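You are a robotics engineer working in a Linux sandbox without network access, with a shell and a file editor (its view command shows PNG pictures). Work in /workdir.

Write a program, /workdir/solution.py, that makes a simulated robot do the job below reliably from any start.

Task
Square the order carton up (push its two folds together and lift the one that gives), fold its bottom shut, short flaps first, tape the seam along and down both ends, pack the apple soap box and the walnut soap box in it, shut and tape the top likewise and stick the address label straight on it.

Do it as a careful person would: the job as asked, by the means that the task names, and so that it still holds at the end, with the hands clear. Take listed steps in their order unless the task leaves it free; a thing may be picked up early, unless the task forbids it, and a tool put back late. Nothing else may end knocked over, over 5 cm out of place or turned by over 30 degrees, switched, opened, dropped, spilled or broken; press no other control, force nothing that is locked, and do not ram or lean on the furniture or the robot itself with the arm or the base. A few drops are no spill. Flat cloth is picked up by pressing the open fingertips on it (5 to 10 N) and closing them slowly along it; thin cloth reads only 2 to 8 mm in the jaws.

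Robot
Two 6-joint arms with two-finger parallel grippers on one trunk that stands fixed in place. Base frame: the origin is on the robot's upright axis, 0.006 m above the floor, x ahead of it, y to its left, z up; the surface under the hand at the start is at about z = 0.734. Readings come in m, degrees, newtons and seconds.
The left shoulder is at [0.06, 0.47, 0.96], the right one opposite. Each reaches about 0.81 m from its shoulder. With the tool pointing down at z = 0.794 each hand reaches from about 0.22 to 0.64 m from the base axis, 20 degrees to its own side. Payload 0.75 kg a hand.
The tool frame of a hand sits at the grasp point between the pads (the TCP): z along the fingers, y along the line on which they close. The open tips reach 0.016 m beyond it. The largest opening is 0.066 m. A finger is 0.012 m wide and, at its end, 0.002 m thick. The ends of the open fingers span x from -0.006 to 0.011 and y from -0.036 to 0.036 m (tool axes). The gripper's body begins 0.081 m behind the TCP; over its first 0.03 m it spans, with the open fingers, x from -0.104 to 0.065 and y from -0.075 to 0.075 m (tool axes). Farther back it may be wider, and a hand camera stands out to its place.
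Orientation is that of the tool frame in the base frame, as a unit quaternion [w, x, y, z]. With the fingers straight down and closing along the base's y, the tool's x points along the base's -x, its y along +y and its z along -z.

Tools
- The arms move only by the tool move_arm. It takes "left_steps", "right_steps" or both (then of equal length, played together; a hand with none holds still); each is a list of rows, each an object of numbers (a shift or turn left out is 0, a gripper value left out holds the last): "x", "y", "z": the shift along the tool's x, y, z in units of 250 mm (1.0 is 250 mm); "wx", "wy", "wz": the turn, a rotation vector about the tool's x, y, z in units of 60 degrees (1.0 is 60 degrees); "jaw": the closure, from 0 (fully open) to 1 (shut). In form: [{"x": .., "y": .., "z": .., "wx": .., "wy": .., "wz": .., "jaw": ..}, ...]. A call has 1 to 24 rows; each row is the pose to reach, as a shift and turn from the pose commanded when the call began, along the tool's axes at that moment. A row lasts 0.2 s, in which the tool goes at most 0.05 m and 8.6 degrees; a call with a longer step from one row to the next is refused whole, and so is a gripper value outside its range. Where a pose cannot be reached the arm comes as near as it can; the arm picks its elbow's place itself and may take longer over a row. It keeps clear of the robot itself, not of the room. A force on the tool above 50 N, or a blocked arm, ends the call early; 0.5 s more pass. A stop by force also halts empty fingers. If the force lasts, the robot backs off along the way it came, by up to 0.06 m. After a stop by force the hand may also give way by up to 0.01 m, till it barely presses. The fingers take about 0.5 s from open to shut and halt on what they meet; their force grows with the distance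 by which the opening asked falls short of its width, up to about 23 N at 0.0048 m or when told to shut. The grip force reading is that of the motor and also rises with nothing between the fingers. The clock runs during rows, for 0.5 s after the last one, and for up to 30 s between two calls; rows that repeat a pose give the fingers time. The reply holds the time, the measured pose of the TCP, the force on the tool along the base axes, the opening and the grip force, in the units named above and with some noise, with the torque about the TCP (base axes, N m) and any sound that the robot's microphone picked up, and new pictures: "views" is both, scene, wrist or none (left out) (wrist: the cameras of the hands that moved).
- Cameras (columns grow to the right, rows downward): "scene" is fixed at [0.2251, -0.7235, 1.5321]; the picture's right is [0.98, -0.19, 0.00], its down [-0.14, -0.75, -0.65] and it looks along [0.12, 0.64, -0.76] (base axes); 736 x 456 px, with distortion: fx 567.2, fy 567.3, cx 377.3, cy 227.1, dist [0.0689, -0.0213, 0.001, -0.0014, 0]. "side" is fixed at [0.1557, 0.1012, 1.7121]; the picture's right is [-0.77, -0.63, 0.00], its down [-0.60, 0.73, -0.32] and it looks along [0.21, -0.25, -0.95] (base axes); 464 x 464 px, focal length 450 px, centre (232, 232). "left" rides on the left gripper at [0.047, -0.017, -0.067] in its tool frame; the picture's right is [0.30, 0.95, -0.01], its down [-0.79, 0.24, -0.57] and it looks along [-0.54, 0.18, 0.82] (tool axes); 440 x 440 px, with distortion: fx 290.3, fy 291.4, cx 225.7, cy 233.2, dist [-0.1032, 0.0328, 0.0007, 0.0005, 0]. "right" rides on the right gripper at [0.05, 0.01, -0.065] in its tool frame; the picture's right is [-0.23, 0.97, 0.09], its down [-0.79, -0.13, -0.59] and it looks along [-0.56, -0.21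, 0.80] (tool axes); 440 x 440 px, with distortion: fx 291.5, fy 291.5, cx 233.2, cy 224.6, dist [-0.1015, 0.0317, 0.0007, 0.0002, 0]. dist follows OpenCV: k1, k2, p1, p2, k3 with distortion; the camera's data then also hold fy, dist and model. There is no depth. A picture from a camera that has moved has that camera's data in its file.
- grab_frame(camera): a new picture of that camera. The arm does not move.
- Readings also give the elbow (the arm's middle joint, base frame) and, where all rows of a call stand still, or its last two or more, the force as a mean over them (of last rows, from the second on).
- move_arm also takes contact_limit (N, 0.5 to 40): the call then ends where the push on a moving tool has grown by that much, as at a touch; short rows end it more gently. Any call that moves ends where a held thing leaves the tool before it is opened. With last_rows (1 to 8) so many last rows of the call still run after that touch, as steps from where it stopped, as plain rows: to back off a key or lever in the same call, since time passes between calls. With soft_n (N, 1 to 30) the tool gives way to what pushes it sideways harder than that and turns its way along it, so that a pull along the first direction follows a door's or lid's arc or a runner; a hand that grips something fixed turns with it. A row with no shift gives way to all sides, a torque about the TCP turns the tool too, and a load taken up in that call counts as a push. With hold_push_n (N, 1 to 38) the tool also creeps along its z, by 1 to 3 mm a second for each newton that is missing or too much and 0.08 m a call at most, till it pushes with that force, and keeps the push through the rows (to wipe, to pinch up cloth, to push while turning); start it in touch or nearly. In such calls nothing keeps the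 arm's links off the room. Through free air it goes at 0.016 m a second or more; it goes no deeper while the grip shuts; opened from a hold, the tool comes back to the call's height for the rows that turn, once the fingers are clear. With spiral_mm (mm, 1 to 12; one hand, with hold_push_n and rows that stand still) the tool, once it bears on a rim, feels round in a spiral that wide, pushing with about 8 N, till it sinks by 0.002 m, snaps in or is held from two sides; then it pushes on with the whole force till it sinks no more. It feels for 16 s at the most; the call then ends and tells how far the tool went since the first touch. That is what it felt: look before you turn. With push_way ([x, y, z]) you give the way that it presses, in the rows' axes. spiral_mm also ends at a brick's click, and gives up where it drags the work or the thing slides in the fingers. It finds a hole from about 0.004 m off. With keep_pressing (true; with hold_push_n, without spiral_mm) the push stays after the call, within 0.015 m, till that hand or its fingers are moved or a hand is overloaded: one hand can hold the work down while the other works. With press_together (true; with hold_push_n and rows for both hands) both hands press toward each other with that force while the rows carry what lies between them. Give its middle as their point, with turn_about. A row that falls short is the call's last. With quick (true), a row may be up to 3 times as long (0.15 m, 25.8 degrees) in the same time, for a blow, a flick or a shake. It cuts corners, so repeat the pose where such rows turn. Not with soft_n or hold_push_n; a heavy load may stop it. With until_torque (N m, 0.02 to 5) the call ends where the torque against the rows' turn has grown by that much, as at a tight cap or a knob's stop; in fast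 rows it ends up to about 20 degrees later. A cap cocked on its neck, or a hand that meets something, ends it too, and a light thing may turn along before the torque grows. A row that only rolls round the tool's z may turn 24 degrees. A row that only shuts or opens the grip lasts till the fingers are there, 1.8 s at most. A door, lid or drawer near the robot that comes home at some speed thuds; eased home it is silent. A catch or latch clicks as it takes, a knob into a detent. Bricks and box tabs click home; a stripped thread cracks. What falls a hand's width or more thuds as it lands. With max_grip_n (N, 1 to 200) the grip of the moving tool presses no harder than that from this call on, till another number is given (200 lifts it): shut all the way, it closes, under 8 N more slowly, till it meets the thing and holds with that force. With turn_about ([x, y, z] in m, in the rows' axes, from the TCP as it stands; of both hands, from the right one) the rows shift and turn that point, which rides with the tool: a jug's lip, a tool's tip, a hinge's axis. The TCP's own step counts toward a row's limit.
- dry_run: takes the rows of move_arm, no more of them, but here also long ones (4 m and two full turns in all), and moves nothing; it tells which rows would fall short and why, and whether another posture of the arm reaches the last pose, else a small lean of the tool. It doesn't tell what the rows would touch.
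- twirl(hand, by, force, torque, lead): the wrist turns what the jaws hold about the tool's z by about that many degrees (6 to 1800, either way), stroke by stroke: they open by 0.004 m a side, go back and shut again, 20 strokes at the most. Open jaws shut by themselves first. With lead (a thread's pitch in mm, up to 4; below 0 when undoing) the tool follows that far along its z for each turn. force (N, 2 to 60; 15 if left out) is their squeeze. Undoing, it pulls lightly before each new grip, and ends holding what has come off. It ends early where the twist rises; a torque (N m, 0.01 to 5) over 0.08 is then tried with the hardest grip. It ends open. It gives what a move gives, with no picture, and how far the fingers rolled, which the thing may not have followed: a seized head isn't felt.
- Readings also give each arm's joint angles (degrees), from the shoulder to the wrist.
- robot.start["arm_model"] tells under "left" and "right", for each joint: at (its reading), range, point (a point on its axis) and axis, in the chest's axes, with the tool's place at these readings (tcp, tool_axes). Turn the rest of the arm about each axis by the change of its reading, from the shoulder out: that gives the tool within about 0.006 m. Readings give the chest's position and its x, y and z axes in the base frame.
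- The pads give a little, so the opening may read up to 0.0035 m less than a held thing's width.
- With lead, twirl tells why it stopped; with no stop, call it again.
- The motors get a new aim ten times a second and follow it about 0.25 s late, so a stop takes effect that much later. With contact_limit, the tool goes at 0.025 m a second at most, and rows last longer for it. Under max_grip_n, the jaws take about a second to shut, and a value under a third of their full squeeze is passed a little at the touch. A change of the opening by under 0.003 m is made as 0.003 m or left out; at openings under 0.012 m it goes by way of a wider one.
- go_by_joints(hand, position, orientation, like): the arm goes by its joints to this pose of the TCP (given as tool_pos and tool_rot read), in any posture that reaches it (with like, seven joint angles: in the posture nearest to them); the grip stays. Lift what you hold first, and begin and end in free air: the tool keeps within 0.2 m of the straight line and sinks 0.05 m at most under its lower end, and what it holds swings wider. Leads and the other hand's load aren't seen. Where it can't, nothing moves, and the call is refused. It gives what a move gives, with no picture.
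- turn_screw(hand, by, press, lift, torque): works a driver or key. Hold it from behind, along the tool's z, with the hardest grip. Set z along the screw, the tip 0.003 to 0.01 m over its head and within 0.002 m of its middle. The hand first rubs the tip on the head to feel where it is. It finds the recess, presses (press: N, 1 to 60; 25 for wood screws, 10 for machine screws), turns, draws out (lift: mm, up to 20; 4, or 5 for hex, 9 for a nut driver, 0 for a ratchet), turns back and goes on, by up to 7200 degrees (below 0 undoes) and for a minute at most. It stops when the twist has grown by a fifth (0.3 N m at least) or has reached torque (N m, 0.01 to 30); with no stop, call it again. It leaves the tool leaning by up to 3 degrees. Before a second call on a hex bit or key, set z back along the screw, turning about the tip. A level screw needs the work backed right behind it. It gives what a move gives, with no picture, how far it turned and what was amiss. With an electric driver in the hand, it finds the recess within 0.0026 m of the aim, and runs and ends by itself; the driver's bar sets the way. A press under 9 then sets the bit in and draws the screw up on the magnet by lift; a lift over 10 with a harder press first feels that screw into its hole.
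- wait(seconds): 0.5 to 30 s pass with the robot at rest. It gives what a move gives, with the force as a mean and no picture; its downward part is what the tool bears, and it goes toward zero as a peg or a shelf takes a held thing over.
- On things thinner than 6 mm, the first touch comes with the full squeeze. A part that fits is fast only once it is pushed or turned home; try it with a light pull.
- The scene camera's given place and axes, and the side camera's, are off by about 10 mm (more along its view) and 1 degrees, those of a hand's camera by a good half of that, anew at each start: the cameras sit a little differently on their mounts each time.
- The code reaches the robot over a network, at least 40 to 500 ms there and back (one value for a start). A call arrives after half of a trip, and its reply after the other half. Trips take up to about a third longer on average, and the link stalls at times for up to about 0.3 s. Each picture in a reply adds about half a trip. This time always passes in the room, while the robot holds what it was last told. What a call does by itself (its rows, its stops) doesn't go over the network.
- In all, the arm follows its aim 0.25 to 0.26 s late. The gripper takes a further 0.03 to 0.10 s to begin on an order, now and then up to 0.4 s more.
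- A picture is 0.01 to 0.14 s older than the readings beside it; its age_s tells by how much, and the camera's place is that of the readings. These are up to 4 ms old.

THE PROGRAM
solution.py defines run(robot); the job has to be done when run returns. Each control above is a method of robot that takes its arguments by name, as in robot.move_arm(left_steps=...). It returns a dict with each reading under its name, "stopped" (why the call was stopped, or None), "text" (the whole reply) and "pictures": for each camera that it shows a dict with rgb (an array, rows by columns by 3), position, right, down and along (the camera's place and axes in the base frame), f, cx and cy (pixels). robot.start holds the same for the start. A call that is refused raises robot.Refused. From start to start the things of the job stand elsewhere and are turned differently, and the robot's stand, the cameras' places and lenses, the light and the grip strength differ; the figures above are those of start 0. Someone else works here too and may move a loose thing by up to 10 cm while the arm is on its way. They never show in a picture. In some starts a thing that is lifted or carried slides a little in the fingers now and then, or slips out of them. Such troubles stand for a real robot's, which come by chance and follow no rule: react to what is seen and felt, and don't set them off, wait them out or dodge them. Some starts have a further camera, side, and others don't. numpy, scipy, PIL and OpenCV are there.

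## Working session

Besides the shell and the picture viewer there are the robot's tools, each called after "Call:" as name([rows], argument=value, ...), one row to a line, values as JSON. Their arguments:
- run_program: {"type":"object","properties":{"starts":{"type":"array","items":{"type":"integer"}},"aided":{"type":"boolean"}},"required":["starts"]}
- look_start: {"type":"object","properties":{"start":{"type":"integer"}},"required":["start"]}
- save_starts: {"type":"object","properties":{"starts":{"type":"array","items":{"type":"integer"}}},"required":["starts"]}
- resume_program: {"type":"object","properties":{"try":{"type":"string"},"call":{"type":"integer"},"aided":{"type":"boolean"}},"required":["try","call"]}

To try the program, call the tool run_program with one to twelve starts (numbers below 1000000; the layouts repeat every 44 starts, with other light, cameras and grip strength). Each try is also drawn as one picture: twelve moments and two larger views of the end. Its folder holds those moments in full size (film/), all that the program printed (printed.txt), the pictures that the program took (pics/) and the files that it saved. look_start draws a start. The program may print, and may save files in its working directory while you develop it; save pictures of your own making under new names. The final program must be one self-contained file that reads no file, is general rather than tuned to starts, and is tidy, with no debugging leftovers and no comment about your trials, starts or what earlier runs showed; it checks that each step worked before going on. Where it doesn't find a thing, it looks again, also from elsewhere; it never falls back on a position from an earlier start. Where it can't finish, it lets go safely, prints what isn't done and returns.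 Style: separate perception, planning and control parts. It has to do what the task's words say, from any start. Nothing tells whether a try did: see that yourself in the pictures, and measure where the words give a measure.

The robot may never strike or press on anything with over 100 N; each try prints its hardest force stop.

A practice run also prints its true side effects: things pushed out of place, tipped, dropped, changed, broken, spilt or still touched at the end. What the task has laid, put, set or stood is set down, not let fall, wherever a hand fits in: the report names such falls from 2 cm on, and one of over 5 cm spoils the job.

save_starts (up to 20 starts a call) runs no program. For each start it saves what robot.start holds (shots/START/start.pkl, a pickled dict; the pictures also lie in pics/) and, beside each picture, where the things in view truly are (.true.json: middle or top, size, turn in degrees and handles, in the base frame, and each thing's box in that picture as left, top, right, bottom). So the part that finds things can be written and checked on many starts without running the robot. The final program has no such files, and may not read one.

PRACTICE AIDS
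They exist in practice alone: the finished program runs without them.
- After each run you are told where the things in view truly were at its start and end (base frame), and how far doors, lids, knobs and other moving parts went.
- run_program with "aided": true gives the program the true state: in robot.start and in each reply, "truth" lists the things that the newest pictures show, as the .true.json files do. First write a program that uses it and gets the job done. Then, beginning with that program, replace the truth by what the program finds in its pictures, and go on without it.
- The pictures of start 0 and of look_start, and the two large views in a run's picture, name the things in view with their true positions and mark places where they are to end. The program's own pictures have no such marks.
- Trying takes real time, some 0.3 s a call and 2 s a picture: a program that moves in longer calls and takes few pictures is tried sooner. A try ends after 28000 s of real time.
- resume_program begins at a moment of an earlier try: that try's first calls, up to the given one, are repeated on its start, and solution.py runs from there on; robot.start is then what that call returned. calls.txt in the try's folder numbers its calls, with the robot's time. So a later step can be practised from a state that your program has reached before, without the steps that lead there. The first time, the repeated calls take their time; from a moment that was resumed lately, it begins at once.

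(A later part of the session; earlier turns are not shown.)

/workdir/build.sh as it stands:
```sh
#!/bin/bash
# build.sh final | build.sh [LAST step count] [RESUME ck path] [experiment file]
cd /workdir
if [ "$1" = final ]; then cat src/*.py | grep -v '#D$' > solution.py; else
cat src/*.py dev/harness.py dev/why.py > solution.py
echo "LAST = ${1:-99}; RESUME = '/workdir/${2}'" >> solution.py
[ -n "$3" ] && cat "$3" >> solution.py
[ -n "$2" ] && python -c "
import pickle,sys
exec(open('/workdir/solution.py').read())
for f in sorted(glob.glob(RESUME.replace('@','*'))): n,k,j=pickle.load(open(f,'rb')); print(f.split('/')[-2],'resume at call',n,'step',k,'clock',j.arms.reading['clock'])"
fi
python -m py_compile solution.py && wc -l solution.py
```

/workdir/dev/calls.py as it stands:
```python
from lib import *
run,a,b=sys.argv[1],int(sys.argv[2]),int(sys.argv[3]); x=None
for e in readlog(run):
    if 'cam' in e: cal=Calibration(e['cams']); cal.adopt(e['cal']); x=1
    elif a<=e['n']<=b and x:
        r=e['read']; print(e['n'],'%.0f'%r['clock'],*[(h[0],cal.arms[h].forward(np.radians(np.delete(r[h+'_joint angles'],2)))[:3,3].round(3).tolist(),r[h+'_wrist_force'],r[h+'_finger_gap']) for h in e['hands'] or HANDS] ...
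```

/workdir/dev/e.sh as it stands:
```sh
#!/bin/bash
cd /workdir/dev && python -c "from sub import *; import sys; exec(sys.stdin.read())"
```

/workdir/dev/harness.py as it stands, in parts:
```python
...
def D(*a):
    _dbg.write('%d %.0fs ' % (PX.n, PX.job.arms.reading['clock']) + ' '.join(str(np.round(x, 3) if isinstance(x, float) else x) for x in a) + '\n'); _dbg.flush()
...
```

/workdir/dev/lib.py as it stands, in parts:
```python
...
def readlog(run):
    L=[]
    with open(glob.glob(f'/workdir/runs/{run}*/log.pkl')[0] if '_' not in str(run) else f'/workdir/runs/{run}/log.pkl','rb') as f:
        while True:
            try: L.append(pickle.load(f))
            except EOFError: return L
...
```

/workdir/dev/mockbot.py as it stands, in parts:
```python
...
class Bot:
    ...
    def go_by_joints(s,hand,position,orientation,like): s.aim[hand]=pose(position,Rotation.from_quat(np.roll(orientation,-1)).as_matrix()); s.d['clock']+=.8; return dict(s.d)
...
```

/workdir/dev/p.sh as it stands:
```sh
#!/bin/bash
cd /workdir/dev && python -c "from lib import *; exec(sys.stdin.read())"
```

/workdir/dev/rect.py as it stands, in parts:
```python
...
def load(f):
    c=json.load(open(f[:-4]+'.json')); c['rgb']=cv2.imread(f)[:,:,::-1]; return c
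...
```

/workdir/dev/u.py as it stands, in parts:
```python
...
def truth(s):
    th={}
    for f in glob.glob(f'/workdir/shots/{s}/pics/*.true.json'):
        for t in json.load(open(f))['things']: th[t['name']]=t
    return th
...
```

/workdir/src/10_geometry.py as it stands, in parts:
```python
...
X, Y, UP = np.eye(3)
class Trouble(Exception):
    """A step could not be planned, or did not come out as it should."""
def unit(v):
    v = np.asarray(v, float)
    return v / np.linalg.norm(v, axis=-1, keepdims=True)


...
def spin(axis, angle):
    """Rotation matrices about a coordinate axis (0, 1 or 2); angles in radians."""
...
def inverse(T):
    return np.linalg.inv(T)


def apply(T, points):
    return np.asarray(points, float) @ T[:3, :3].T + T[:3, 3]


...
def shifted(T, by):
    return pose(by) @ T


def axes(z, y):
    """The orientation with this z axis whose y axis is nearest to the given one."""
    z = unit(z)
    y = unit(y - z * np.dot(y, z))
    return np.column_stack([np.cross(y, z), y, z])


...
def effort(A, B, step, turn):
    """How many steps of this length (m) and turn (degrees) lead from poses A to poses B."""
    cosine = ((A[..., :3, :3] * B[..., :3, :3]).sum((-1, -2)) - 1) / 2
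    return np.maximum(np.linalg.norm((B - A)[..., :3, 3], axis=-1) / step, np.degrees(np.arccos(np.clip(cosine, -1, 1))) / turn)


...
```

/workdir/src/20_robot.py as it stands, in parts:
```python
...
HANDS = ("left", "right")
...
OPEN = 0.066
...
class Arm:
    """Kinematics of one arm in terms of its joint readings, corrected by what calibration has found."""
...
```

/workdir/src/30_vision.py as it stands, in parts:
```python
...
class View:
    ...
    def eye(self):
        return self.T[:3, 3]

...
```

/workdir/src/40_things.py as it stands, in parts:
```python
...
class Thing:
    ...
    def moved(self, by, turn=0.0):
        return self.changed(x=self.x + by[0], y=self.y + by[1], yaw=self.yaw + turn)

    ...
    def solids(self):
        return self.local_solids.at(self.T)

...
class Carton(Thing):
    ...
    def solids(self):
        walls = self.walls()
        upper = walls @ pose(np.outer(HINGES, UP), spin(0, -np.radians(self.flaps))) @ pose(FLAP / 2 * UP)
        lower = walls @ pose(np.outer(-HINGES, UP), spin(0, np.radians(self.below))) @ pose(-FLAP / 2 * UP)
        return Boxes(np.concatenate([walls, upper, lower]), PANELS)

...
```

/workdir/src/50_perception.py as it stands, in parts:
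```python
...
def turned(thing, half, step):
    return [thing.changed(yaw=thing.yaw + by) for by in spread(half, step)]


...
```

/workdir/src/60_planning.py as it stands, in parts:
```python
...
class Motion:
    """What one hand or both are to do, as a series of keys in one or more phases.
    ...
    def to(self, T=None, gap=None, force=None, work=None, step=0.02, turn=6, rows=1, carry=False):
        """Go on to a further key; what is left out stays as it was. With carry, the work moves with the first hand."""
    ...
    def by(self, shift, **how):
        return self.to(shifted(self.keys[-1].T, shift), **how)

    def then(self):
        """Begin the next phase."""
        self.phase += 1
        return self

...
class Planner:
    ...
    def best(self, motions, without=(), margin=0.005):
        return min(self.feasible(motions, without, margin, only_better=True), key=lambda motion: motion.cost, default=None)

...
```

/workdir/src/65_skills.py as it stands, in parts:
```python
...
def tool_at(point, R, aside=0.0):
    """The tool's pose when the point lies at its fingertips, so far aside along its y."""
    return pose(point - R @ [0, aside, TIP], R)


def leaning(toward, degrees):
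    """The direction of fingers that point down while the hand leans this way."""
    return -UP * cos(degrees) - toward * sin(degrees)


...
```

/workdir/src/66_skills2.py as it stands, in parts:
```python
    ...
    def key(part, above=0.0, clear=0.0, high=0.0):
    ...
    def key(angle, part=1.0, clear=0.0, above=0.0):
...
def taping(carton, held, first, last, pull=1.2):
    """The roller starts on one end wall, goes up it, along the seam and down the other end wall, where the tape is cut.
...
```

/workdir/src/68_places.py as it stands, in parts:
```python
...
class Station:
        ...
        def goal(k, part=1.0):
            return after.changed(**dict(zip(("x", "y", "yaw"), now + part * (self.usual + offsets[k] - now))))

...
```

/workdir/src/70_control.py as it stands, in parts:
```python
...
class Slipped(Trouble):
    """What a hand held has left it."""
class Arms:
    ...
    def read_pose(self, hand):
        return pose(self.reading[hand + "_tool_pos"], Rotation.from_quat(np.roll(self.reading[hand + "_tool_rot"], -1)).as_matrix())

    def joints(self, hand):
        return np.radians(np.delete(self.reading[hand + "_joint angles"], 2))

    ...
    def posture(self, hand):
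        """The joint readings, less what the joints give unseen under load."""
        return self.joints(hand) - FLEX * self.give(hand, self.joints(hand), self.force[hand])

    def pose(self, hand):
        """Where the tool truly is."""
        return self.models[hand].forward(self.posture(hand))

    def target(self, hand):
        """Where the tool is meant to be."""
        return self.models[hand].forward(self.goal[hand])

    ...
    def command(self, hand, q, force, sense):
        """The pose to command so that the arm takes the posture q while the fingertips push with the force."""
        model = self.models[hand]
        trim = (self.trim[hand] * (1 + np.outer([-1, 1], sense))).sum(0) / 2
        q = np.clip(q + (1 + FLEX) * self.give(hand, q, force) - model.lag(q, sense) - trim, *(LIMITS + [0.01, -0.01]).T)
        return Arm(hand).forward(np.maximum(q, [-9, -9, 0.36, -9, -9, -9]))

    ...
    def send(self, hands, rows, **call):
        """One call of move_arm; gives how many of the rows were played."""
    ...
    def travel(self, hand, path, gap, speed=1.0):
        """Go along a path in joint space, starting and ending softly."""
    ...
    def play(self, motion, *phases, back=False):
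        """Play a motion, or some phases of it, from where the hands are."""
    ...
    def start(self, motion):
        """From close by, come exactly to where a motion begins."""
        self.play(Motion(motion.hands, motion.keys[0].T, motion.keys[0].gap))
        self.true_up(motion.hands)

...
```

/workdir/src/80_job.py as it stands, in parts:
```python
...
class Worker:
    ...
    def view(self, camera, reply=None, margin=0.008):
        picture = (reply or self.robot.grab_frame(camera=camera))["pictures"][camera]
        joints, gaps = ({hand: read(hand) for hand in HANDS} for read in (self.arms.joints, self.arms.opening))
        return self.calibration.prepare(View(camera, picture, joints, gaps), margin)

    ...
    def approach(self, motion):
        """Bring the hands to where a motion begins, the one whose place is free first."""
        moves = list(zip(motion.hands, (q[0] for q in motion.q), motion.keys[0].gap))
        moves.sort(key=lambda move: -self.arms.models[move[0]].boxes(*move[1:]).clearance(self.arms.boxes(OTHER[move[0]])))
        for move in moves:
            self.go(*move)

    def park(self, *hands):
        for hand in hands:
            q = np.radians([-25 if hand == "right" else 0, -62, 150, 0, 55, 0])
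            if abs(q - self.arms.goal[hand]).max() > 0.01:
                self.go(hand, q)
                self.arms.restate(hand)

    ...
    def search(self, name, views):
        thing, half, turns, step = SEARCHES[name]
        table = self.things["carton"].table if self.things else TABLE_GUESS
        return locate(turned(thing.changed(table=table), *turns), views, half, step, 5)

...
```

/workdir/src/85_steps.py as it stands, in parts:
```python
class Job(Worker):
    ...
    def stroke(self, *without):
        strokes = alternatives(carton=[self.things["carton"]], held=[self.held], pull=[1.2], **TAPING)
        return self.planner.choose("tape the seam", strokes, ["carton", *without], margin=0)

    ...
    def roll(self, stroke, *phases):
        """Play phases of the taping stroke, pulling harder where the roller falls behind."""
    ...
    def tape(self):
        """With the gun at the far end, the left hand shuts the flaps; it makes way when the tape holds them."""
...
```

```bash
cd /workdir && sed -n '/===== 11/,$p' runs/082_start7/dbg.txt | grep -v "see\|>>" | cut -c1-200 | tail -32 | head -22; python dev/calls.py 082_start7 655 686 | grep "'l'" | cut -c1-150; dev/p.sh <<'EOF'
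for e in readlog('082_start7'):
    if 655<=e['n']<=694 and 'call' in e and ('left' in e['hands'] or e['call']!='move_arm'): print(e['n'],e['call'],e['read']['left_joint angles'],e['read']['text'][:150].split('\n')[0])
EOF
```

```text
688 1169s hold the flaps down {'along': 0.065, 'aside': 0, 'lean': 25, 'swing': 0, 'roll': 1} 0.396
695 1179s ! stopped in row 9 (left hand): the force on the tool passed its limit at 56 N (the readings are from after the stop); the commanded pose is now the measured one 
695 1181s TROUBLE Trouble('stopped in row 9 (left hand): the force on the tool passed its limit at 56 N (the readings are from after the stop); the commanded pose is now the measured one') ['shut', 't
699 1183s ! stopped in row 4 (left hand): the force on the tool passed its limit at 50 N (the readings are from after the stop); the commanded pose is now the measured one 
699 1184s TROUBLE Trouble('stopped in row 4 (left hand): the force on the tool passed its limit at 50 N (the readings are from after the stop); the commanded pose is now the measured one') ['recover',
704 1187s ! stopped in row 3 (left hand): the force on the tool passed its limit at 66 N (the readings are from after the stop); the commanded pose is now the measured one 
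704 1188s Traceback (most recent call last):
  File "solution.py", line 2598, in run
    if attempt: job.recover(); CK('%dr%d' % (k, attempt))
                ~~~~~~~~~~~^^
  File "solution.py", line 2196, in recover
    self.let_go()
    ~~~~~~~~~~~^^
  File "solution.py", line 2097, in let_go
    self.park(*set(HANDS) - set(self.carried))
    ~~~~~~~~~^^^^^^^^^^^^^^^^^^^^^^^^^^^^^^^^^
  File "solution.py", line 1988, in park
    self.go(hand, q)
    ~~~~~~~^^^^^^^^^
  File "solution.py", line 1975, in go
    self.arms.travel(hand, path, gap, 0.6 if len(self.arms.load[hand].half) else 1.0)
    ~~~~~~~~~~~~~~~~^^^^^^^^^^^^^^^^^^^^^^^^^^^^^^^^^^^^^^^^^^^^^^^^^^^^^^^^^^^^^^^^^
657 1122 ('l', [0.456, -0.048, 0.846], [7.1, -6.4, -3.3], 0.0) ('r', [0.386, -0.13, 0.877], [-7.8, -8.0, 19.2], 0.0339) 
658 1127 ('l', [0.456, -0.048, 0.846], [6.5, -6.0, -2.5], 0.0) ('r', [0.386, -0.13, 0.877], [-8.4, -7.3, 20.0], 0.0339) 
661 1130 ('l', [0.466, -0.041, 0.904], [0.4, -0.7, -4.3], 0.0) ('r', [0.374, -0.138, 0.972], [0.6, 0.0, -3.8], 0.0339) 
666 1136 ('l', [0.247, 0.468, 1.015], [2.0, -0.7, 2.6], 0.0) 
667 1137 ('l', [0.246, 0.468, 1.012], [1.4, 1.5, 2.9], 0.0) ('r', [0.373, -0.138, 0.972], [0.2, 0.4, -3.7], 0.0339) 
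684 1169 ('l', [0.528, 0.336, 1.161], [-4.9, 0.6, -0.6], 0.0) 
685 1169 ('l', [0.526, 0.335, 1.152], [2.7, 0.1, 2.0], 0.0) 
657 move_arm [41.8, 56.1, 0.0, 49.8, 41.8, 59.8, -35.9] clock: 1122.1
658 wait [41.8, 56.1, 0.0, 49.8, 41.8, 59.8, -35.9] clock: 1126.7
661 move_arm [40.7, 52.8, 0.0, 44.8, 38.5, 66.3, -31.3] clock: 1130.0
666 move_arm [-1.6, -62.1, 0.0, 149.9, 0.9, 55.0, -1.9] clock: 1136.5
667 go_by_joints [-0.9, -62.1, 0.0, 150.3, 0.3, 55.0, -0.8] clock: 1137.3
684 move_arm [15.9, -10.6, 0.0, 113.7, 50.9, 0.4, -29.4] clock: 1168.6
685 move_arm [16.4, -10.6, 0.0, 115.0, 49.9, -0.8, -27.3] clock: 1169.4
689 move_arm [17.2, -8.3, 0.0, 92.4, -57.1, 55.3, -24.9] clock: 1175.0
693 move_arm [16.3, -6.8, 0.0, 91.4, -57.1, 55.1, -25.2] clock: 1176.9
694 move_arm [-0.5, 12.0, 0.0, 118.6, -37.4, 52.7, 0.4] clock: 1179.1
```

```bash
cd /workdir && dev/p.sh <<'EOF'
for e in readlog('082_start7'):
    if e['n'] in (683,684,685,689,693) and 'call' in e: print(e['n'],{k:v for k,v in e['read'].items() if not k.startswith(('left','right','chest','text'))},[l for l in e['read']['text'].split('\n') if not l.startswith(('left_','right_','chest','clock'))])
EOF
sed -n '683,690p' runs/082_start7/calls.txt | cut -c1-300
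```

```text
683 {'stopped': None, 'clock': 1165.6} ["right joints allow a turn about the tool's z of: [230.0, -120.0]"]
684 {'stopped': None, 'clock': 1168.6} ["left hand out of reach, approached as far as the arm can: row 10 (row 10: the arm can't take that pose from this posture; short by 0.024 m and 3.0 degrees)", "left joints allow a turn about the tool's z of: [360.0, -320.0]"]
685 {'stopped': None, 'clock': 1169.4} ["left joints allow a turn about the tool's z of: [220.0, -230.0]"]
689 {'stopped': None, 'clock': 1175.0} ["left joints allow a turn about the tool's z of: [150.0, -200.0]"]
693 {'stopped': None, 'clock': 1176.9} ["left joints allow a turn about the tool's z of: [150.0, -200.0]"]
683 1165.6 s move_arm
684 1168.6 s move_arm
685 1169.4 s move_arm
686 1169.5 s grab_frame
687 1169.7 s grab_frame
688 1169.9 s grab_frame
689 1175.0 s move_arm
690 1175.1 s grab_frame
```

```bash
cd /workdir && dev/p.sh <<'EOF'
import os,collections
cross=0; kinds=collections.Counter()
for run in sorted(os.listdir('/workdir/runs')):
    if not os.path.exists(f'/workdir/runs/{run}/log.pkl') or run<'044': continue
    last={}
    try: L=readlog(run)
    except Exception: continue
    for e in L:
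        if 'call' not in e: continue
        r=e['read']
        for l in r.get('text','').split('\n'):
            if l and not l.startswith(('left_','right_','chest','clock','heard')) and 'joints allow' not in l:
                kinds[re.sub(r'[-\d.]+','#',l.replace('left','H').replace('right','H'))[:170]]+=1
                if 'out of reach' in l: print(run,e['n'],l[:5],l[58:200],r[l.split()[0]+'_joint angles'])
        for h in HANDS:
            s=np.sign(r[h+'_joint angles'][5]); cross+=h in last and last[h]!=s; last[h]=s
print(cross)
for k,v in kinds.items(): print(v,k)
EOF
```

```text
070_start2 389 left  row 13 (row 13: the arm can't take that pose from this posture; short by 0.017 m and 6.0 degrees) [33.4, -1.5, 0.0, 116.2, 37.1, -2.2, 63.5]
070_start2 390 left  row 1 (row 1: the arm can't take that pose from this posture; short by 0.004 m and 1.0 degrees) [33.6, -2.1, 0.0, 117.1, 33.5, -1.6, 65.9]
070_start24 21 left  row 6 (row 6: the arm can't take that pose from this posture; short by 0.006 m and 3.0 degrees) [91.3, 15.8, 0.0, 96.4, 67.6, -0.9, 34.4]
070_start24 25 left  row 19 (row 19: joint 4 at its end (1 is at the shoulder); short by 0.02 m and 7.0 degrees) [61.4, 8.3, 0.0, 169.9, 176.0, 71.4, -61.5]
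070_start24 26 left  row 1 (row 1: joint 4 at its end (1 is at the shoulder); short by 0.012 m and 4.0 degrees) [61.9, 8.3, 0.0, 170.1, 175.4, 69.1, -64.4]
071_start24 21 left  row 6 (row 6: the arm can't take that pose from this posture; short by 0.006 m and 3.0 degrees) [91.3, 15.7, 0.0, 96.5, 68.4, -0.8, 33.3]
071_start24 25 left  row 19 (row 19: joint 4 at its end (1 is at the shoulder); short by 0.02 m and 7.0 degrees) [61.0, 7.9, 0.0, 170.0, 175.4, 71.1, -61.5]
071_start24 26 left  row 1 (row 1: joint 4 at its end (1 is at the shoulder); short by 0.012 m and 4.0 degrees) [61.7, 7.9, 0.0, 170.2, 175.1, 68.9, -64.0]
080_start24 21 left  row 6 (row 6: the arm can't take that pose from this posture; short by 0.006 m and 3.0 degrees) [91.3, 15.9, 0.0, 96.4, 68.6, -0.9, 33.1]
080_start24 25 left  row 19 (row 19: joint 4 at its end (1 is at the shoulder); short by 0.02 m and 7.0 degrees) [61.0, 8.1, 0.0, 170.0, 175.6, 71.2, -61.4]
080_start24 26 left  row 1 (row 1: joint 4 at its end (1 is at the shoulder); short by 0.012 m and 4.0 degrees) [62.0, 8.2, 0.0, 170.1, 175.4, 68.9, -64.3]
082_start7 335 left  row 9 (row 9: joint 4 at its end (1 is at the shoulder); short by 0.019 m and 3.0 degrees) [44.6, 14.9, 0.0, 72.3, 142.6, -0.8, 40.2]
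082_start7 337 left  row 6 (row 6: the arm is stretched; short by 0.005 m and 2.0 degrees) [43.2, 59.6, 0.0, 15.8, 84.6, 42.3, 81.8]
082_start7 339 left  row 4 (row 4: the arm is stretched; short by 0.005 m and 1.0 degrees) [44.7, 62.5, 0.0, 16.8, 73.2, 73.1, 112.4]
082_start7 349 left  row 7 (row 7: joint 6 at its end (1 is at the shoulder); short by 0.016 m and 5.0 degrees) [44.7, 17.6, 0.0, 67.2, 10.2, 15.1, 170.6]
082_start7 684 left  row 10 (row 10: the arm can't take that pose from this posture; short by 0.024 m and 3.0 degrees) [15.9, -10.6, 0.0, 113.7, 50.9, 0.4, -29.4]
082_start7 698 left  row 1 (row 1: the arm would meet the robot's body; short by 0.03 m and 2.0 degrees) [-20.4, -5.5, 0.0, 159.5, -68.7, 49.4, 1.0]
082_start7 702 left  row 1 (row 1: the arm would meet the robot's body; short by 0.029 m and 2.0 degrees) [-17.2, -16.1, 0.0, 160.1, -59.5, 54.9, -11.8]
082_start7 703 left  row 2 (row 2: the arm would meet the robot's body; short by 0.019 m and 5.0 degrees) [-17.2, -16.2, 0.0, 160.1, -59.4, 54.9, -11.9]
277
207 stops so far: #
4 stopped in row # (H hand): the arm was blocked (hand on something outside); the commanded pose is now the measured one
45 stops so far: #, the hardest at # N
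10 stopped in row # (H hand): the force on the tool passed its limit at # N (the readings are from after the stop); the commanded pose is now the measured one
8 stopped in row # (H hand): the arm was blocked; the commanded pose is now the measured one
6 H hand out of reach, approached as far as the arm can: row # (row #: the arm can't take that pose from this posture; short by # m and # degrees)
8 H hand out of reach, approached as far as the arm can: row # (row #: joint # at its end (# is at the shoulder); short by # m and # degrees)
2 stopped in row # (H hand): the held thing H the tool; the commanded pose is now the measured one
2 H hand out of reach, approached as far as the arm can: row # (row #: the arm is stretched; short by # m and # degrees)
3 H hand out of reach, approached as far as the arm can: row # (row #: the arm would meet the robot's body; short by # m and # degrees)
```

```bash
cd /workdir
dev/e.sh <<'EOF'
cut(70,'    def restate(self, hand):','    def command(','''    def astray(self, hand):
        """Is the arm far from the posture that is meant?"""
        return effort(self.pose(hand), self.target(hand), 0.09, 25) > 1 or self.joints(hand)[4] * self.goal[hand][4] < -0.02

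    def restate(self, hand):
        """Command the aim outright, if the robot will have it, so that the rows that follow count from a known pose."""
        T, like = self.aim[hand], np.insert(np.degrees(self.goal[hand]), 2, 0)
        try:
            self.reading = self.robot.go_by_joints(hand=hand, position=T[:3, 3].tolist(), like=like.tolist(),
                                                   orientation=np.roll(Rotation.from_matrix(T[:3, :3]).as_quat(), 1).tolist())
        except self.robot.Refused:
            return False
        return True

''')
cut(70,'        stopped, where = self.reading["stopped"]','    def travel(','''        stopped, cut_short = self.reading["stopped"], re.search(r"(?:stopped in|the arm can:) row (\\d+)", self.reading["text"])
        played = min(max(int(cut_short.group(1)), 1), len(rows)) if cut_short else len(rows)
        for hand, aim, state, sense in zip(hands, *rows[played - 1]):
            self.aim[hand], self.sense[hand] = self.read_pose(hand) if stopped else aim, sense
            self.goal[hand], self.gap[hand], self.force[hand] = state
        if stopped:
            trouble = stopped if "left the tool" not in stopped or any(len(self.load[hand].half) for hand in hands) else None
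        elif cut_short:  # where the wrist is straight, rows can get stuck, but the joints can go on
            D("! short", [self.goal[hand][4] for hand in hands])  #D
            passed = any(abs(self.goal[hand][4]) < 0.3 for hand in hands) and all(self.restate(hand) for hand in hands)
            trouble = None if passed else "a pose is out of reach"
        else:
            trouble = "an arm is not where it should be" if any(self.astray(hand) for hand in hands) else None
        if trouble:
            for hand in hands:
                self.aim[hand], self.goal[hand], self.force[hand] = self.read_pose(hand), self.joints(hand), np.zeros(3)
            raise Trouble(trouble)
        return played - bool(stopped)

''')
cut(70,'class Slipped(Trouble):','class Arms:','')
sub(70,'off, sense = self.posture(hand) - self.goal[hand], self.sense[hand]','off, sense = np.clip(self.posture(hand) - self.goal[hand], -0.07, 0.07), self.sense[hand]')
EOF
grep -n Slipped src/*.py; python - <<'EOF'
import cv2,numpy as np
ims=[cv2.imread(f'/workdir/runs/082_start11/d{n}_held.jpg') for n in (265,321)]
cv2.imwrite('/workdir/pics/m.png',cv2.resize(np.vstack(ims),None,fx=.8,fy=.8))
EOF
cat src/50_perception.py | sed -n 1,135p
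```

```text
# ======================================================================================
# Perception: finding things, and calibrating arms and cameras on them
# ======================================================================================

CHANCE = 0.35  # the support that an outline gets from edges that have nothing to do with it


def spread(half, step):
    count = int(half / step + 0.5)
    return np.arange(-count, count + 1) * step


def agreement(thing, views, reach=2.0, part=slice(None)):
    """How well the views bear the thing's outline out (0 to 1), and how many of its points are in sight."""
    outline, solids, support, count = thing.outline()[part], thing.solids(), 0.0, 0
    for view in views:
        borne, clear = view.support(*view.normals(outline[view.sees(outline, solids)]), reach)
        support, count = support + borne.sum(), count + clear.sum()
    return support / max(count, 1), count


def evidence(thing, views, reach=2.0, part=slice(None)):
    share, count = agreement(thing, views, reach, part)
    return (share - 0.2) * count


def resemblance(thing, views):
    """How much of the thing shows its tint in the views, from 0 to 1."""
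    alike, clear = np.sum([view.likeness(thing.patches(), thing.tint) for view in views], (0, 2))
    return alike / max(clear, 1)


def scan(variants, views, half, step, keep=4):
    """Slide each variant of a thing over the table, half (x, y) to either side; gives the best distinct finds."""
    everywhere = np.stack(np.meshgrid(spread(half[0], step), spread(half[1], step), [0.0]), -1).reshape(-1, 1, 3)
    finds = []
    for thing in variants:
        outline, solids, patches = thing.outline(), thing.solids(), thing.patches()
        colour = 0
        for view in views:
            alike, clear = view.likeness(patches[::len(patches) // 40 + 1] + everywhere, thing.tint)
            colour = colour + (alike - CHANCE * clear).mean(1)
        likely = np.argsort(-colour)[:400]
        shifts, score = everywhere[likely], 0.6 * colour[likely]
        for view in views:
            shown = outline[view.sees(outline, solids)]
            shown = shown[::len(shown.points) // 130 + 1]
            points = (shown.points + shifts).astype(np.float32)
            at = view.project(points)
            normals = (view.project(points + 1e-3 * shown.along) - at)[..., ::-1] * [-1, 1]
            support, clear = view.support(at, normals, 1.5 + step * view.focal[0] / np.linalg.norm(view.eye - thing.place))
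            score += (support - CHANCE * clear).sum(1) / max(len(shown.points), 1)
        for _ in range(keep):
            shift = shifts[score.argmax(), 0]
            finds.append((score.max(), thing.moved(shift)))
            score[np.linalg.norm(shifts[:, 0] - shift, axis=1) < 1.5 * step] = -9
    best = []
    for _, thing in sorted(finds, key=lambda find: -find[0]):
        if len(best) < keep and all(apart(thing, other) > 1.3 * step for other in best):
            best.append(thing)
    return best


def apart(thing, other):
    """How far two states of a thing are from each other, at the most."""
    return np.linalg.norm(thing.solids().corners() - other.solids().corners(), axis=-1).max()


def refine(thing, views, reaches=(5, 3, 2, 1.3, 1), **doubts):
    """Fit the thing's place, and further values that are named with their doubt, to the views."""
    doubts = {"x": 0.01, "y": 0.01, "yaw": 5, **doubts}
    cameras = [view.T for view in views]

    def moved(x):
        return thing.changed(**{name: getattr(thing, name) + doubt * step for (name, doubt), step in zip(doubts.items(), x)})

    return moved(settle(lambda x: (moved(x).outline(), moved(x).solids(), cameras), np.zeros(len(doubts)), views, reaches))


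def locate(variants, views, half, step, keep=4, **doubts):
    """The best fit, starting from what a scan finds and from the middle variant."""
    return max((refine(thing, views, **doubts) for thing in [variants[len(variants) // 2], *scan(variants, views, half, step, keep)]),
               key=lambda thing: evidence(thing, views) * (0.2 + resemblance(thing, views)))


def turned(thing, half, step):
    return [thing.changed(yaw=thing.yaw + by) for by in spread(half, step)]


def follow(thing, views, wide, flaps_known=False):
    """Find a thing again close to where it is expected (0), in a wide area round that (1), or lying any way in a wider one (2)."""
    half, step, turns = ((0.02, 0.005, (6, 3)), (0.14, 0.009, (42, 6)), (0.3, 0.009, (90 if isinstance(thing, Carton) else 176, 8)))[wide]
    if isinstance(thing, Soap) and wide:
        turns = 84, 12
    if not isinstance(thing, Carton) or thing.corner < 5 and wide < 2:
        return locate(turned(thing, *turns), views, (half, half), step, 3)
    corners = [thing.corner] if thing.taped or thing.below else np.arange(2, 125, 11.0) if wide else np.maximum(thing.corner + spread(12, 6), 2)
    variants = [variant.changed(corner=corner) for variant in turned(thing, *turns) for corner in corners]
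    found = locate(variants, views, (half, half), step, 3, corner=5, **{f"flap{k}": 4 for k in range(4) if not thing.taped})
    if flaps_known or thing.taped or isinstance(thing, LyingCarton) or convincing(found, views) and not wide:
        return found
    return follow(with_flaps_found(found, LONG + SHORT, views), views, 0, True)


def with_flaps_found(carton, flaps, views):
    """The carton with these flaps at the angles that the views show, whatever was expected."""
    for k in flaps:
        carton = max((carton.folded([k], angle) for angle in np.arange(-10.0, 125, 2.5)),
                     key=lambda other: evidence(other, views) - 0.1 * abs(other.flaps - carton.flaps).sum())
    return carton


def convincing(thing, views, tinted=0.3):
    share, count = agreement(thing, views)
    return share > 0.47 and count > 35 and resemblance(thing, views) >= tinted


def table_edge(things, views):
    """The table's near edge, as a frame whose x points onto the table: the line at which the table's colour begins."""
    solids, table = sum((thing.solids() for thing in things), Boxes()).grown(0.006), things[0].table
    xs, ys, best = np.arange(0.12, 0.45, 0.005), np.arange(-0.55, 0.38, 0.015), (-1, None)
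    points = np.stack(np.meshgrid(xs, ys, [table]), -1).reshape(-1, 3)
    seen, alike = 0, 0
    for view in views:
        at = view.index(view.project(points))
        shown, hue = view.clear[at] & ~hidden(points, view.eye, solids), view.tone[at] @ [1, -1, 0]
        usual = hue[shown & (points[:, 0] > 0.36)]
        if len(usual) > 50:
            seen, alike = seen + shown, alike + shown * (hue > 0.6 * np.median(usual))
    wood = ((alike > 0.7 * seen) | hidden(points, points.mean(0) + 9 * UP, solids)).reshape(len(ys), len(xs))
    for turn in spread(12, 1):
        profile = np.mean([np.interp(xs - y * sin(turn), xs, row) for y, row in zip(ys, wood)], 0)
        rise = ndimage.gaussian_filter1d(profile, 2, order=1)
```

View /workdir/pics/m.png

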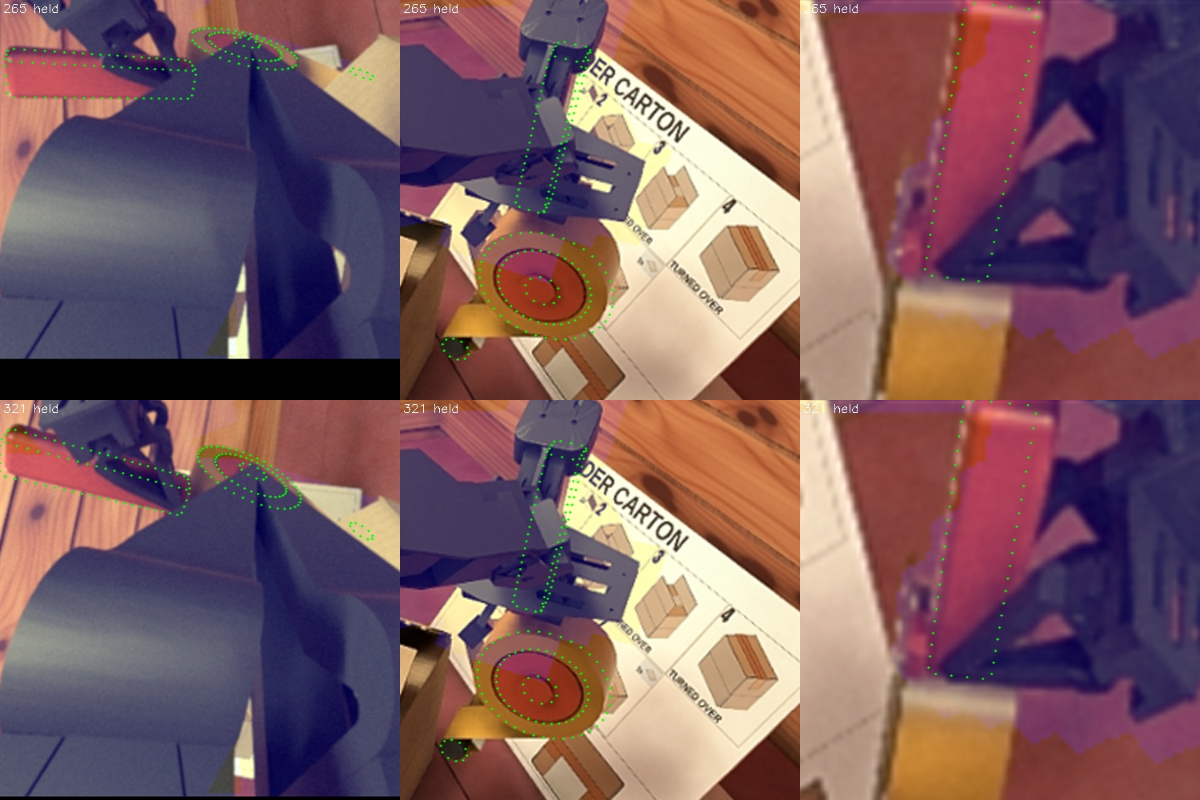

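```bash
cd /workdir && dev/e.sh <<'EOF'
sub(60,'''            yield Motion(hand, camera @ pose(R=spin(0, -0.15)) @ inverse(mount), self.arms.gap[hand], cost=0.6 * np.linalg.norm(sight - way) / slant)''','''            yield Motion(hand, camera @ pose(R=spin(0, -0.15)) @ inverse(mount), OPEN, cost=0.6 * np.linalg.norm(sight - way) / slant)''')
sub(40,'''    """The tape gun in the hand. The tool holds its handle at x, y above the side plate, leaning back by yaw."""

    tool = np.eye(4)
''','''    """The tape gun in the hand. The tool holds its handle at x and aside, y above the side plate, leaning back by yaw."""

    tool, aside = np.eye(4), -0.0173
''')
sub(40,'pose((self.x, -0.0173, self.y)','pose((self.x, self.aside, self.y)')
sub(85,'y=0.005) for other in turned(held.moved((0, 0), 14), 21, 7)),','y=0.005, aside=0.003) for other in turned(held.moved((0, 0), 14), 21, 7)),')
sub(85,'D("held", found.x, found.y, found.yaw,','D("held", found.x, found.y, found.yaw, found.aside,')
sub(66,'force=-(10 if aside else 13) * UP','force=-17 * UP')
sub(66,'def taping(carton, held, first, last, pull=1.2):','def taping(carton, held, first, last, pull=1.2, firm=5.5):')
sub(66,'''pull is the force that unwinds the tape. The arm
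    is so soft that the roller would leap over the edges, were it not eased off there.
    Phases: onto the wall; up it and over the edge; along a part of the seam; to its end and over the edge; down; cut; off.''','''pull is the force that unwinds the tape, and firm
    presses it on. The arm is so soft that the roller would leap over the edges, were it not eased off there.
    Phases: onto the wall and a little way up; over the edge; along a part of the seam; on and over the edge; down; cut; off.''')
cut(66,'    motion.to(**key(-end, depth, 180, first, 0, 0), step=0.008)','    motion.to(**key(0.005 - end','''    motion.to(**key(-end, depth, 180, first, 0, 0), step=0.008).to(**key(-end, depth, 180, first, firm, 0), rows=6).to(rows=2)
    motion.to(**key(-end, depth - 0.014, 180, first, firm), rows=4).then()
    motion.to(**key(-end, 0.014, 180, first, firm), step=0.006).to(**key(-end, 0.003, 180, first, 1.5), rows=6)
''')
cut(66,'    motion.to(**key(0.024 - end, 0, 90, first, 5)','    motion.to(**key(end, 0, 90, last, 2)','''    motion.to(**key(0.024 - end, 0, 90, first, firm), rows=5).to(**key(-0.02, 0, 90, 85, firm + 1), step=0.008).then()
    for part in np.arange(1, 9) / 8:
        motion.to(**key(-0.02 + part * (end + 0.005), 0, 90, 85 + part * (last - 85), firm + 0.8 - part), rows=3)
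''')
sub(66,'motion.to(**key(end, 0.022, 0, last, 4.5), rows=4).to(**key(end, depth, 0, last, 4.5), step=0.006).then()','motion.to(**key(end, 0.022, 0, last, firm), rows=4).to(**key(end, depth, 0, last, firm), step=0.006).then()')
sub(85,'''    def roll(self, stroke, *phases):''','''    def stick(self, stroke):
        """Begin the taping stroke, and again with more force, till the tape is heard to unwind."""
        for stroke.choice["firm"] in (5.5, 6.3, 7.0):
            motion, self.arms.heard = taping(**stroke.choice), ""
            self.arms.start(motion)
            self.arms.play(motion, 0)
            if "rip" in self.arms.heard:
                return
        raise Trouble("the tape doesn't stick")

    def roll(self, stroke, *phases):''')
sub(85,'''        for stroke.choice["firm"] in (5.5, 6.3, 7.0):
            motion, self.arms.heard = taping(**stroke.choice), ""
''','''        for firm in (5.5, 6.3, 7.0):
            stroke.choice["firm"], self.arms.heard = firm, ""
            motion = taping(**stroke.choice)
''')
sub(85,'''        self.arms.start(stroke)
        self.arms.play(stroke, 0)
''','''        self.stick(stroke)
''')
EOF
grep -n "look_at(" src/*.py | cut -c1-140; sed -n 1,172p src/40_things.py
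```

```text
src/80_job.py:56:    def look_at(self, hand, target, distances=(0.25, 0.4), slant=0.4, way=-UP):
src/80_job.py:82:                views = [self.look_at(hand, thing.solids().corners().mean((0, 1)), (0.3, 0.45))] + self.look()
src/80_job.py:215:                views += [self.look_at(hand, np.array([x, y, table]), (0.4, 0.48), 0.25) for x, y in spots]
src/85_steps.py:174:            views = [self.look_at("left", apply(held.T, Gun.roll), (0.25, 0.34), 0.15, unit(-ahead - 0.75 * held.T[:3, 2
src/85_steps.py:273:        view = self.look_at("left", carton.place, (0.3, 0.36), 0.04)
src/85_steps.py:311:        views = [self.look_at("right", T[:3, 3], (0.2, 0.3), 0.15, unit(-T[:3, 2] - UP))] + self.look()
src/85_steps.py:341:        self.look_at("right", top, (0.24, 0.3), 0.1)


# ======================================================================================
# Perception: models of the things
# ======================================================================================

class Thing:
    """A thing on the table: x, y and yaw tell where, table how high the table is."""

    local_outline, local_solids, tint, cost = None, None, None, 0.0

    def __init__(self, x, y, yaw, table):
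        self.x, self.y, self.yaw, self.table = x, y, yaw, table

    def changed(self, **values):
        other = copy.copy(self)
        vars(other).update(values)
        return other

    @property
    def place(self):
        return np.array([self.x, self.y, self.table])

    @property
    def T(self):
        return pose(self.place, spin(2, np.radians(self.yaw)))

    def moved(self, by, turn=0.0):
        return self.changed(x=self.x + by[0], y=self.y + by[1], yaw=self.yaw + turn)

    def outline(self):
        return self.local_outline.at(self.T)

    def solids(self):
        return self.local_solids.at(self.T)

    def patches(self):
        """Points at which the thing shows its tint."""
        solids = self.solids()
        return np.concatenate([Boxes(solids.T, solids.half * part).corners() for part in (0.85, 0.65)]).reshape(-1, 3)


LENGTH, WIDTH, HEIGHT, FLAP, CARD = 0.22, 0.15, 0.101, 0.075, 0.004
SHORT, LONG = (1, 3), (0, 2)
HINGES = np.array([HEIGHT / 2, HEIGHT / 2 - CARD] * 2)
WALLS = np.array([LENGTH, WIDTH] * 2)
PANELS = np.array([(w / 2, CARD / 2, h) for w, h in zip(WALLS, HINGES)] + [(w / 2 - 0.003, CARD / 2, FLAP / 2) for w in WALLS] * 2)


class Carton(Thing):
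    """The carton, standing. Its own x runs along the seam and its z up.

    Walls 0 to 3 face -y, +x, +y and -x. corner is the angle between walls (90 when square), flap0 to flap3 tell how
    far the upper flaps are folded in, and below how far the lower ones are (0, or 90 when shut).
    """

    tint = (-0.36, -0.08), (-0.62, -0.16), (3.9, 9)
    edges = [Outline.box(half, 0.0105) for half in PANELS]
    local_outline = Outline.joined(edges)
    panel_of = np.repeat(np.arange(12), [len(e.points) for e in edges])
    corner, below, flap0, flap1, flap2, flap3, taped = 90.0, 0.0, 0.0, 0.0, 0.0, 0.0, False

    def folded(self, flaps=SHORT + LONG, angle=90.0):
        return self.changed(**{f"flap{k}": angle for k in flaps})

    @property
    def flaps(self):
        return np.array([self.flap0, self.flap1, self.flap2, self.flap3])

    @property
    def middle(self):
        """The frame in the middle of the four walls."""
        return self.T @ pose((HEIGHT / 2 + (CARD / 2 if self.below else FLAP)) * UP)

    def walls(self):
        """Frames in the middle of the walls, with y inward."""
        side, turned = WIDTH / 2 * heading(self.corner), np.radians([0, self.corner, 180, 180 + self.corner])
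        return self.middle @ pose([-side, LENGTH / 2 * X, side, -LENGTH / 2 * X], spin(2, turned)) @ pose(-CARD / 2 * Y)

    def hinges(self):
        """Frames in the middle of the upper flaps' creases, with x along them and y inward."""
        return self.walls() @ pose(np.outer(HINGES, UP))

    def solids(self):
        walls = self.walls()
        upper = walls @ pose(np.outer(HINGES, UP), spin(0, -np.radians(self.flaps))) @ pose(FLAP / 2 * UP)
        lower = walls @ pose(np.outer(-HINGES, UP), spin(0, np.radians(self.below))) @ pose(-FLAP / 2 * UP)
        return Boxes(np.concatenate([walls, upper, lower]), PANELS)

    def outline(self):
        """The panels' edges; where one panel runs on flat into the next, the edge faces nowhere."""
        T, local = self.solids().T[self.panel_of], self.local_outline
        R = np.swapaxes(T[:, :3, :3], 1, 2)
        rim, wall, level = local.faces.sum(1), self.panel_of % 4, self.panel_of // 4
        bend = np.where((level == 1) & (rim[:, 2] == 1) & self.taped, 0, 90.0)
        bend = np.where(rim[:, 2] == np.choose(level, [1, -1, 9]), abs(self.flaps[wall]), bend)
        bend = np.where(rim[:, 2] == np.choose(level, [-1, 9, 1]), self.below, bend)
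        bend = np.where((level == 0) & (rim[:, 0] == (-1) ** wall), self.corner, bend)
        return Outline((local.points[:, None] @ R)[:, 0] + T[:, :3, 3], (local.along[:, None] @ R)[:, 0],
                       local.faces @ R * (bend > 20)[:, None, None])


class LyingCarton(Carton):
    """The carton lying on wall 0, flat or opened up. x and y tell where that wall's middle is, and yaw points to the
    fold that lifts. Its "upper" flaps are the bottom's."""

    corner = 2.0
    size, hold = (LENGTH + WIDTH, HEIGHT + 2 * FLAP), (WIDTH / 2, 0, 0.003)  # while it is flat

    @property
    def middle(self):
        return self.T @ pose(CARD * UP, spin(0, np.pi / 2)) @ pose(WIDTH / 2 * heading(self.corner))


class Unexplored(Thing):
    """The space that things may fill, as long as they have not been found."""

    local_solids = Boxes.spanning((0.2, 1, -1, 1, 0, 0.09), (0.6, 1, -0.7, 0.4, 0, 0.29))


class Soap(Thing):
    """A soap box; size is its extent along its own x and y and upward."""

    tints = {"apple": ((-0.07, 0.35), (-1.0, -0.3), (3.9, 9)), "walnut": ((-0.42, -0.14), (0.17, 0.6), (3.5, 9))}
    size = (0.08, 0.054, 0.03)
    hold, drag = (0, 0, 0.015), 0.0  # where the fingertips take it to put it aside, and what pull that needs
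    breadth, gap, squeeze, weight = 0.054, OPEN, 12, 1.0  # between the fingers, shut and open; in newtons

    def solids(self):
        return Boxes((self.T @ pose(self.size[2] / 2 * UP))[None], np.array([self.size]) / 2)

    def outline(self):
        box = self.solids()
        return Outline.box(box.half[0], 0.005).at(box.T[0])


class Feeder(Thing):
    """The label feeder; the label sticks out along its -y."""

    tint = (-0.16, 0.12), (-0.12, 0.16), (0, 9)
    top, label_front = 0.0755, -0.083
    local_solids = Boxes.spanning((-0.0595, 0.0595, -0.049, 0.058, 0, 0.073), (-0.038, 0.038, -0.083, -0.049, 0.0735, 0.075))
    local_outline = Outline.joined([Outline.box(local_solids.half[0], 0.007).at(local_solids.T[0]), Outline.polygon(
        [(-0.038, -0.083, 0.0755), (0.038, -0.083, 0.0755), (0.038, 0.031, 0.0755), (-0.038, 0.031, 0.0755)], 0.006)])

    def patches(self):
        """On its grey top and the white label."""
        return apply(self.T, [(x, y, self.top) for x in spread(0.05, 0.025) for y in spread(0.04, 0.02)])


class Label(Thing):
    """The address label. table is the height of its middle; it slopes down along its y, and droops to one side."""

    tint = (-0.14, 0.1), (-0.15, 0.12), (4.9, 9)
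    length, slope, droop = 0.114, 0.0, 0.0
    local_solids = Boxes.spanning((-0.038, 0.038, -0.057, 0.057, -0.001, -0.0002))
    local_outline = Outline.polygon([(-0.038, -0.057, 0), (0.038, -0.057, 0), (0.038, 0.057, 0), (-0.038, 0.057, 0)], 0.004)

    @property
    def T(self):
        return super().T @ pose(R=rotation(X, -self.slope) @ rotation(Y, self.droop))


class Leaflet(Thing):
    """The instruction sheet, which leans back along its y."""

    tint = (-0.12, 0.1), (-0.15, 0.12), (4.9, 9)
    sheet = pose((0, -0.0965, 0), spin(0, np.radians(62.5)))
    local_solids = Boxes.spanning((-0.21, 0.21, 0, 0.297, -0.004, 0)).at(sheet)
    local_outline = Outline.polygon([(-0.21, 0, 0), (0.21, 0, 0), (0.21, 0.297, 0), (-0.21, 0.297, 0)], 0.012).at(sheet)
```

```bash
cd /workdir && cat > /tmp/x3.py <<'EOF'
def experiment(self):
    self.park(*HANDS)
    def where():
        self.view('scene'); return np.array(PX.truth['order carton']['centre'])
    for gap,ax,lean in ((OPEN,0,0),(0,0,0),(0,0,15),(0,0,30),(0,0,45),(OPEN,1,30),(OPEN,1,-20)):
        c=self.things['carton']; p=apply(c.T,(0.13,0.02,0.011)); tw=unit((Arm('right').shoulder-p)*[1,1,0]); side=np.cross(tw,UP)
        ms=[]
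        for roll in (1,-1):
            T=tool_at(p+ax*.004*UP,axes(leaning(tw,lean),roll*(side if ax else tw)))
            m=Motion('right',shifted(T,.03*UP),gap,c.solids()).to(T,step=.01).to(force=-7*UP,rows=4)
            for d in (tw,-tw,side,-side):
                m.then().to(force=-7*UP+3*d,rows=2).by(.03*d,step=.006)
            m.then().to(force=0,rows=3).by(.04*UP); ms.append(m)
        m=self.planner.best(ms,['carton'])
        if not m: D('-- none',gap,ax,lean); continue
        self.approach(m); self.arms.play(m,0); a=where(); t=self.arms.pose('right')[:3,3]; o=[]
        for k in range(1,5):
            self.arms.play(m,k); b=where(); t2=self.arms.pose('right')[:3,3]; o.append('%.0f/%.0f'%(np.linalg.norm(b-a)*1e3,np.linalg.norm(t2-t)*1e3)); a,t=b,t2
        self.arms.play(m,5); D('--',gap,ax,lean,'x.up %.1f'%m.keys[0].T[0][2,0],o)
EOF
./build.sh 0 runs/082_start2/ck_2.pkl /tmp/x3.py
```

```text
082_start2 resume at call 110 step 2 clock 199.4
2702 solution.py
```

Call:
resume_program(try="082_start2", call=110, aided=true)

```text
start 2: the program ran to its end; ended at 282 s after 60 calls; force stops 0; side effects: none; picture: runs/085_start2/film.png
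truly, at the start (base frame, m): order carton middle [0.387, -0.109, 0.741], turned -83.0 degrees; apple soap box middle [0.309, 0.267, 0.754], turned -171.0 degrees; order carton inside top [0.343, -0.114, 0.817], turned -83.0 degrees; walnut soap box middle [0.249, 0.131, 0.754], turned 173.0 degrees; address label middle [0.539, 0.149, 0.814], turned -124.0 degrees; order carton left bottom flap middle [0.298, -0.085, 0.747], turned to 0.0 degrees (shut 90.0, open 0.0); order carton front bottom flap middle [0.299, -0.12, 0.741], turned to 0.0 degrees (shut 90.0, open 0.0); order carton left wall middle [0.383, -0.074, 0.747], turned to 2.0 degrees (shut 90.0, open 0.0); order carton back bottom flap middle [0.318, -0.269, 0.75], turned to 0.0 degrees (shut 90.0, open 0.0); label feeder middle [0.56, 0.135, 0.776], turned -124.0 degrees; order carton back wall middle [0.406, -0.257, 0.75], turned to 178.0 degrees (shut 90.0, open 0.0); order carton left top flap middle [0.467, -0.063, 0.747], turned to 0.0 degrees (shut 90.0, open 0.0); order carton right bottom flap middle [0.326, -0.303, 0.743], turned to -0.0 degrees (shut 90.0, open 0.0); order carton front top flap middle [0.475, -0.097, 0.741], turned to 0.0 degrees (shut 90.0, open 0.0); order carton right wall middle [0.411, -0.292, 0.743], turned to 2.0 degrees (shut 90.0, open 0.0); order carton back top flap middle [0.494, -0.246, 0.75], turned to 0.0 degrees (shut 90.0, open 0.0)
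truly, at the end (base frame, m): order carton middle [0.404, -0.051, 0.741], turned -88.0 degrees; apple soap box middle [0.315, 0.311, 0.754], turned -171.0 degrees; order carton inside top [0.36, -0.053, 0.817], turned -88.0 degrees; walnut soap box middle [0.476, 0.352, 0.754], turned 174.0 degrees; address label middle [0.539, 0.149, 0.814], turned -124.0 degrees; order carton right wall middle [0.412, -0.236, 0.743], turned to 2.0 degrees (shut 90.0, open 0.0); order carton back wall middle [0.41, -0.201, 0.75], turned to 178.0 degrees (shut 90.0, open 0.0); order carton right top flap middle [0.497, -0.232, 0.743], turned to 0.1 degrees (shut 90.0, open 0.0); order carton back top flap middle [0.499, -0.197, 0.75], turned to 0.0 degrees (shut 90.0, open 0.0); order carton right bottom flap middle [0.327, -0.239, 0.743], turned to 0.0 degrees (shut 90.0, open 0.0); order carton back bottom flap middle [0.322, -0.204, 0.75], turned to 0.0 degrees (shut 90.0, open 0.0); order carton front top flap middle [0.493, -0.047, 0.741], turned to 0.0 degrees (shut 90.0, open 0.0); order carton front bottom flap middle [0.316, -0.054, 0.741], turned to 0.0 degrees (shut 90.0, open 0.0); order carton left wall middle [0.403, -0.016, 0.747], turned to 2.0 degrees (shut 90.0, open 0.0); order carton left top flap middle [0.488, -0.012, 0.747], turned to 0.1 degrees (shut 90.0, open 0.0); order carton left bottom flap middle [0.318, -0.019, 0.747], turned to 0.1 degrees (shut 90.0, open 0.0)
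truly, parts that move: order carton left bottom flap turns from 90 (shut) to 0 (open) degrees: 0 at the start, 0 to 0.1 on the way, 0.1 at the end; order carton front bottom flap turns from 90 (shut) to 0 (open) degrees: 0 at the start, 0 to 0 on the way, 0 at the end; order carton left wall turns from 90 (shut) to 0 (open) degrees: 2 at the start, 2 to 2 on the way, 2 at the end; order carton back bottom flap turns from 90 (shut) to 0 (open) degrees: 0 at the start, 0 to 0 on the way, 0 at the end; order carton back wall turns from 90 (shut) to 0 (open) degrees: 178 at the start, 178 to 178 on the way, 178 at the end; order carton left top flap turns from 90 (shut) to 0 (open) degrees: 0 at the start, 0 to 0.1 on the way, 0.1 at the end; order carton right bottom flap turns from 90 (shut) to 0 (open) degrees: -0 at the start, -0 to -0 on the way, 0 at the end; order carton front top flap turns from 90 (shut) to 0 (open) degrees: 0 at the start, 0 to 0 on the way, 0 at the end
clock 282 calls 170 cpu 2
```

```bash
cd /workdir && grep -E -- "--|CK|Trace|Error|err|!" runs/085_start2/dbg.txt | cut -c1-200
```

```text
122 218s -- 0.066 0 0 x.up 0.0 ['8/29', '16/28', '33/31', '17/19']
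134 233s -- 0 0 0 x.up 0.0 ['15/30', '21/28', '14/12', '3/2']
146 248s -- 0 0 15 x.up 0.0 ['16/29', '23/27', '12/11', '1/2']
146 248s -- none 0 0 30
158 264s -- 0 0 45 x.up -0.0 ['16/28', '24/27', '9/11', '1/3']
158 264s -- none 0.066 1 30
170 282s -- 0.066 1 -20 x.up 0.3 ['11/34', '17/32', '19/24', '16/22']
```

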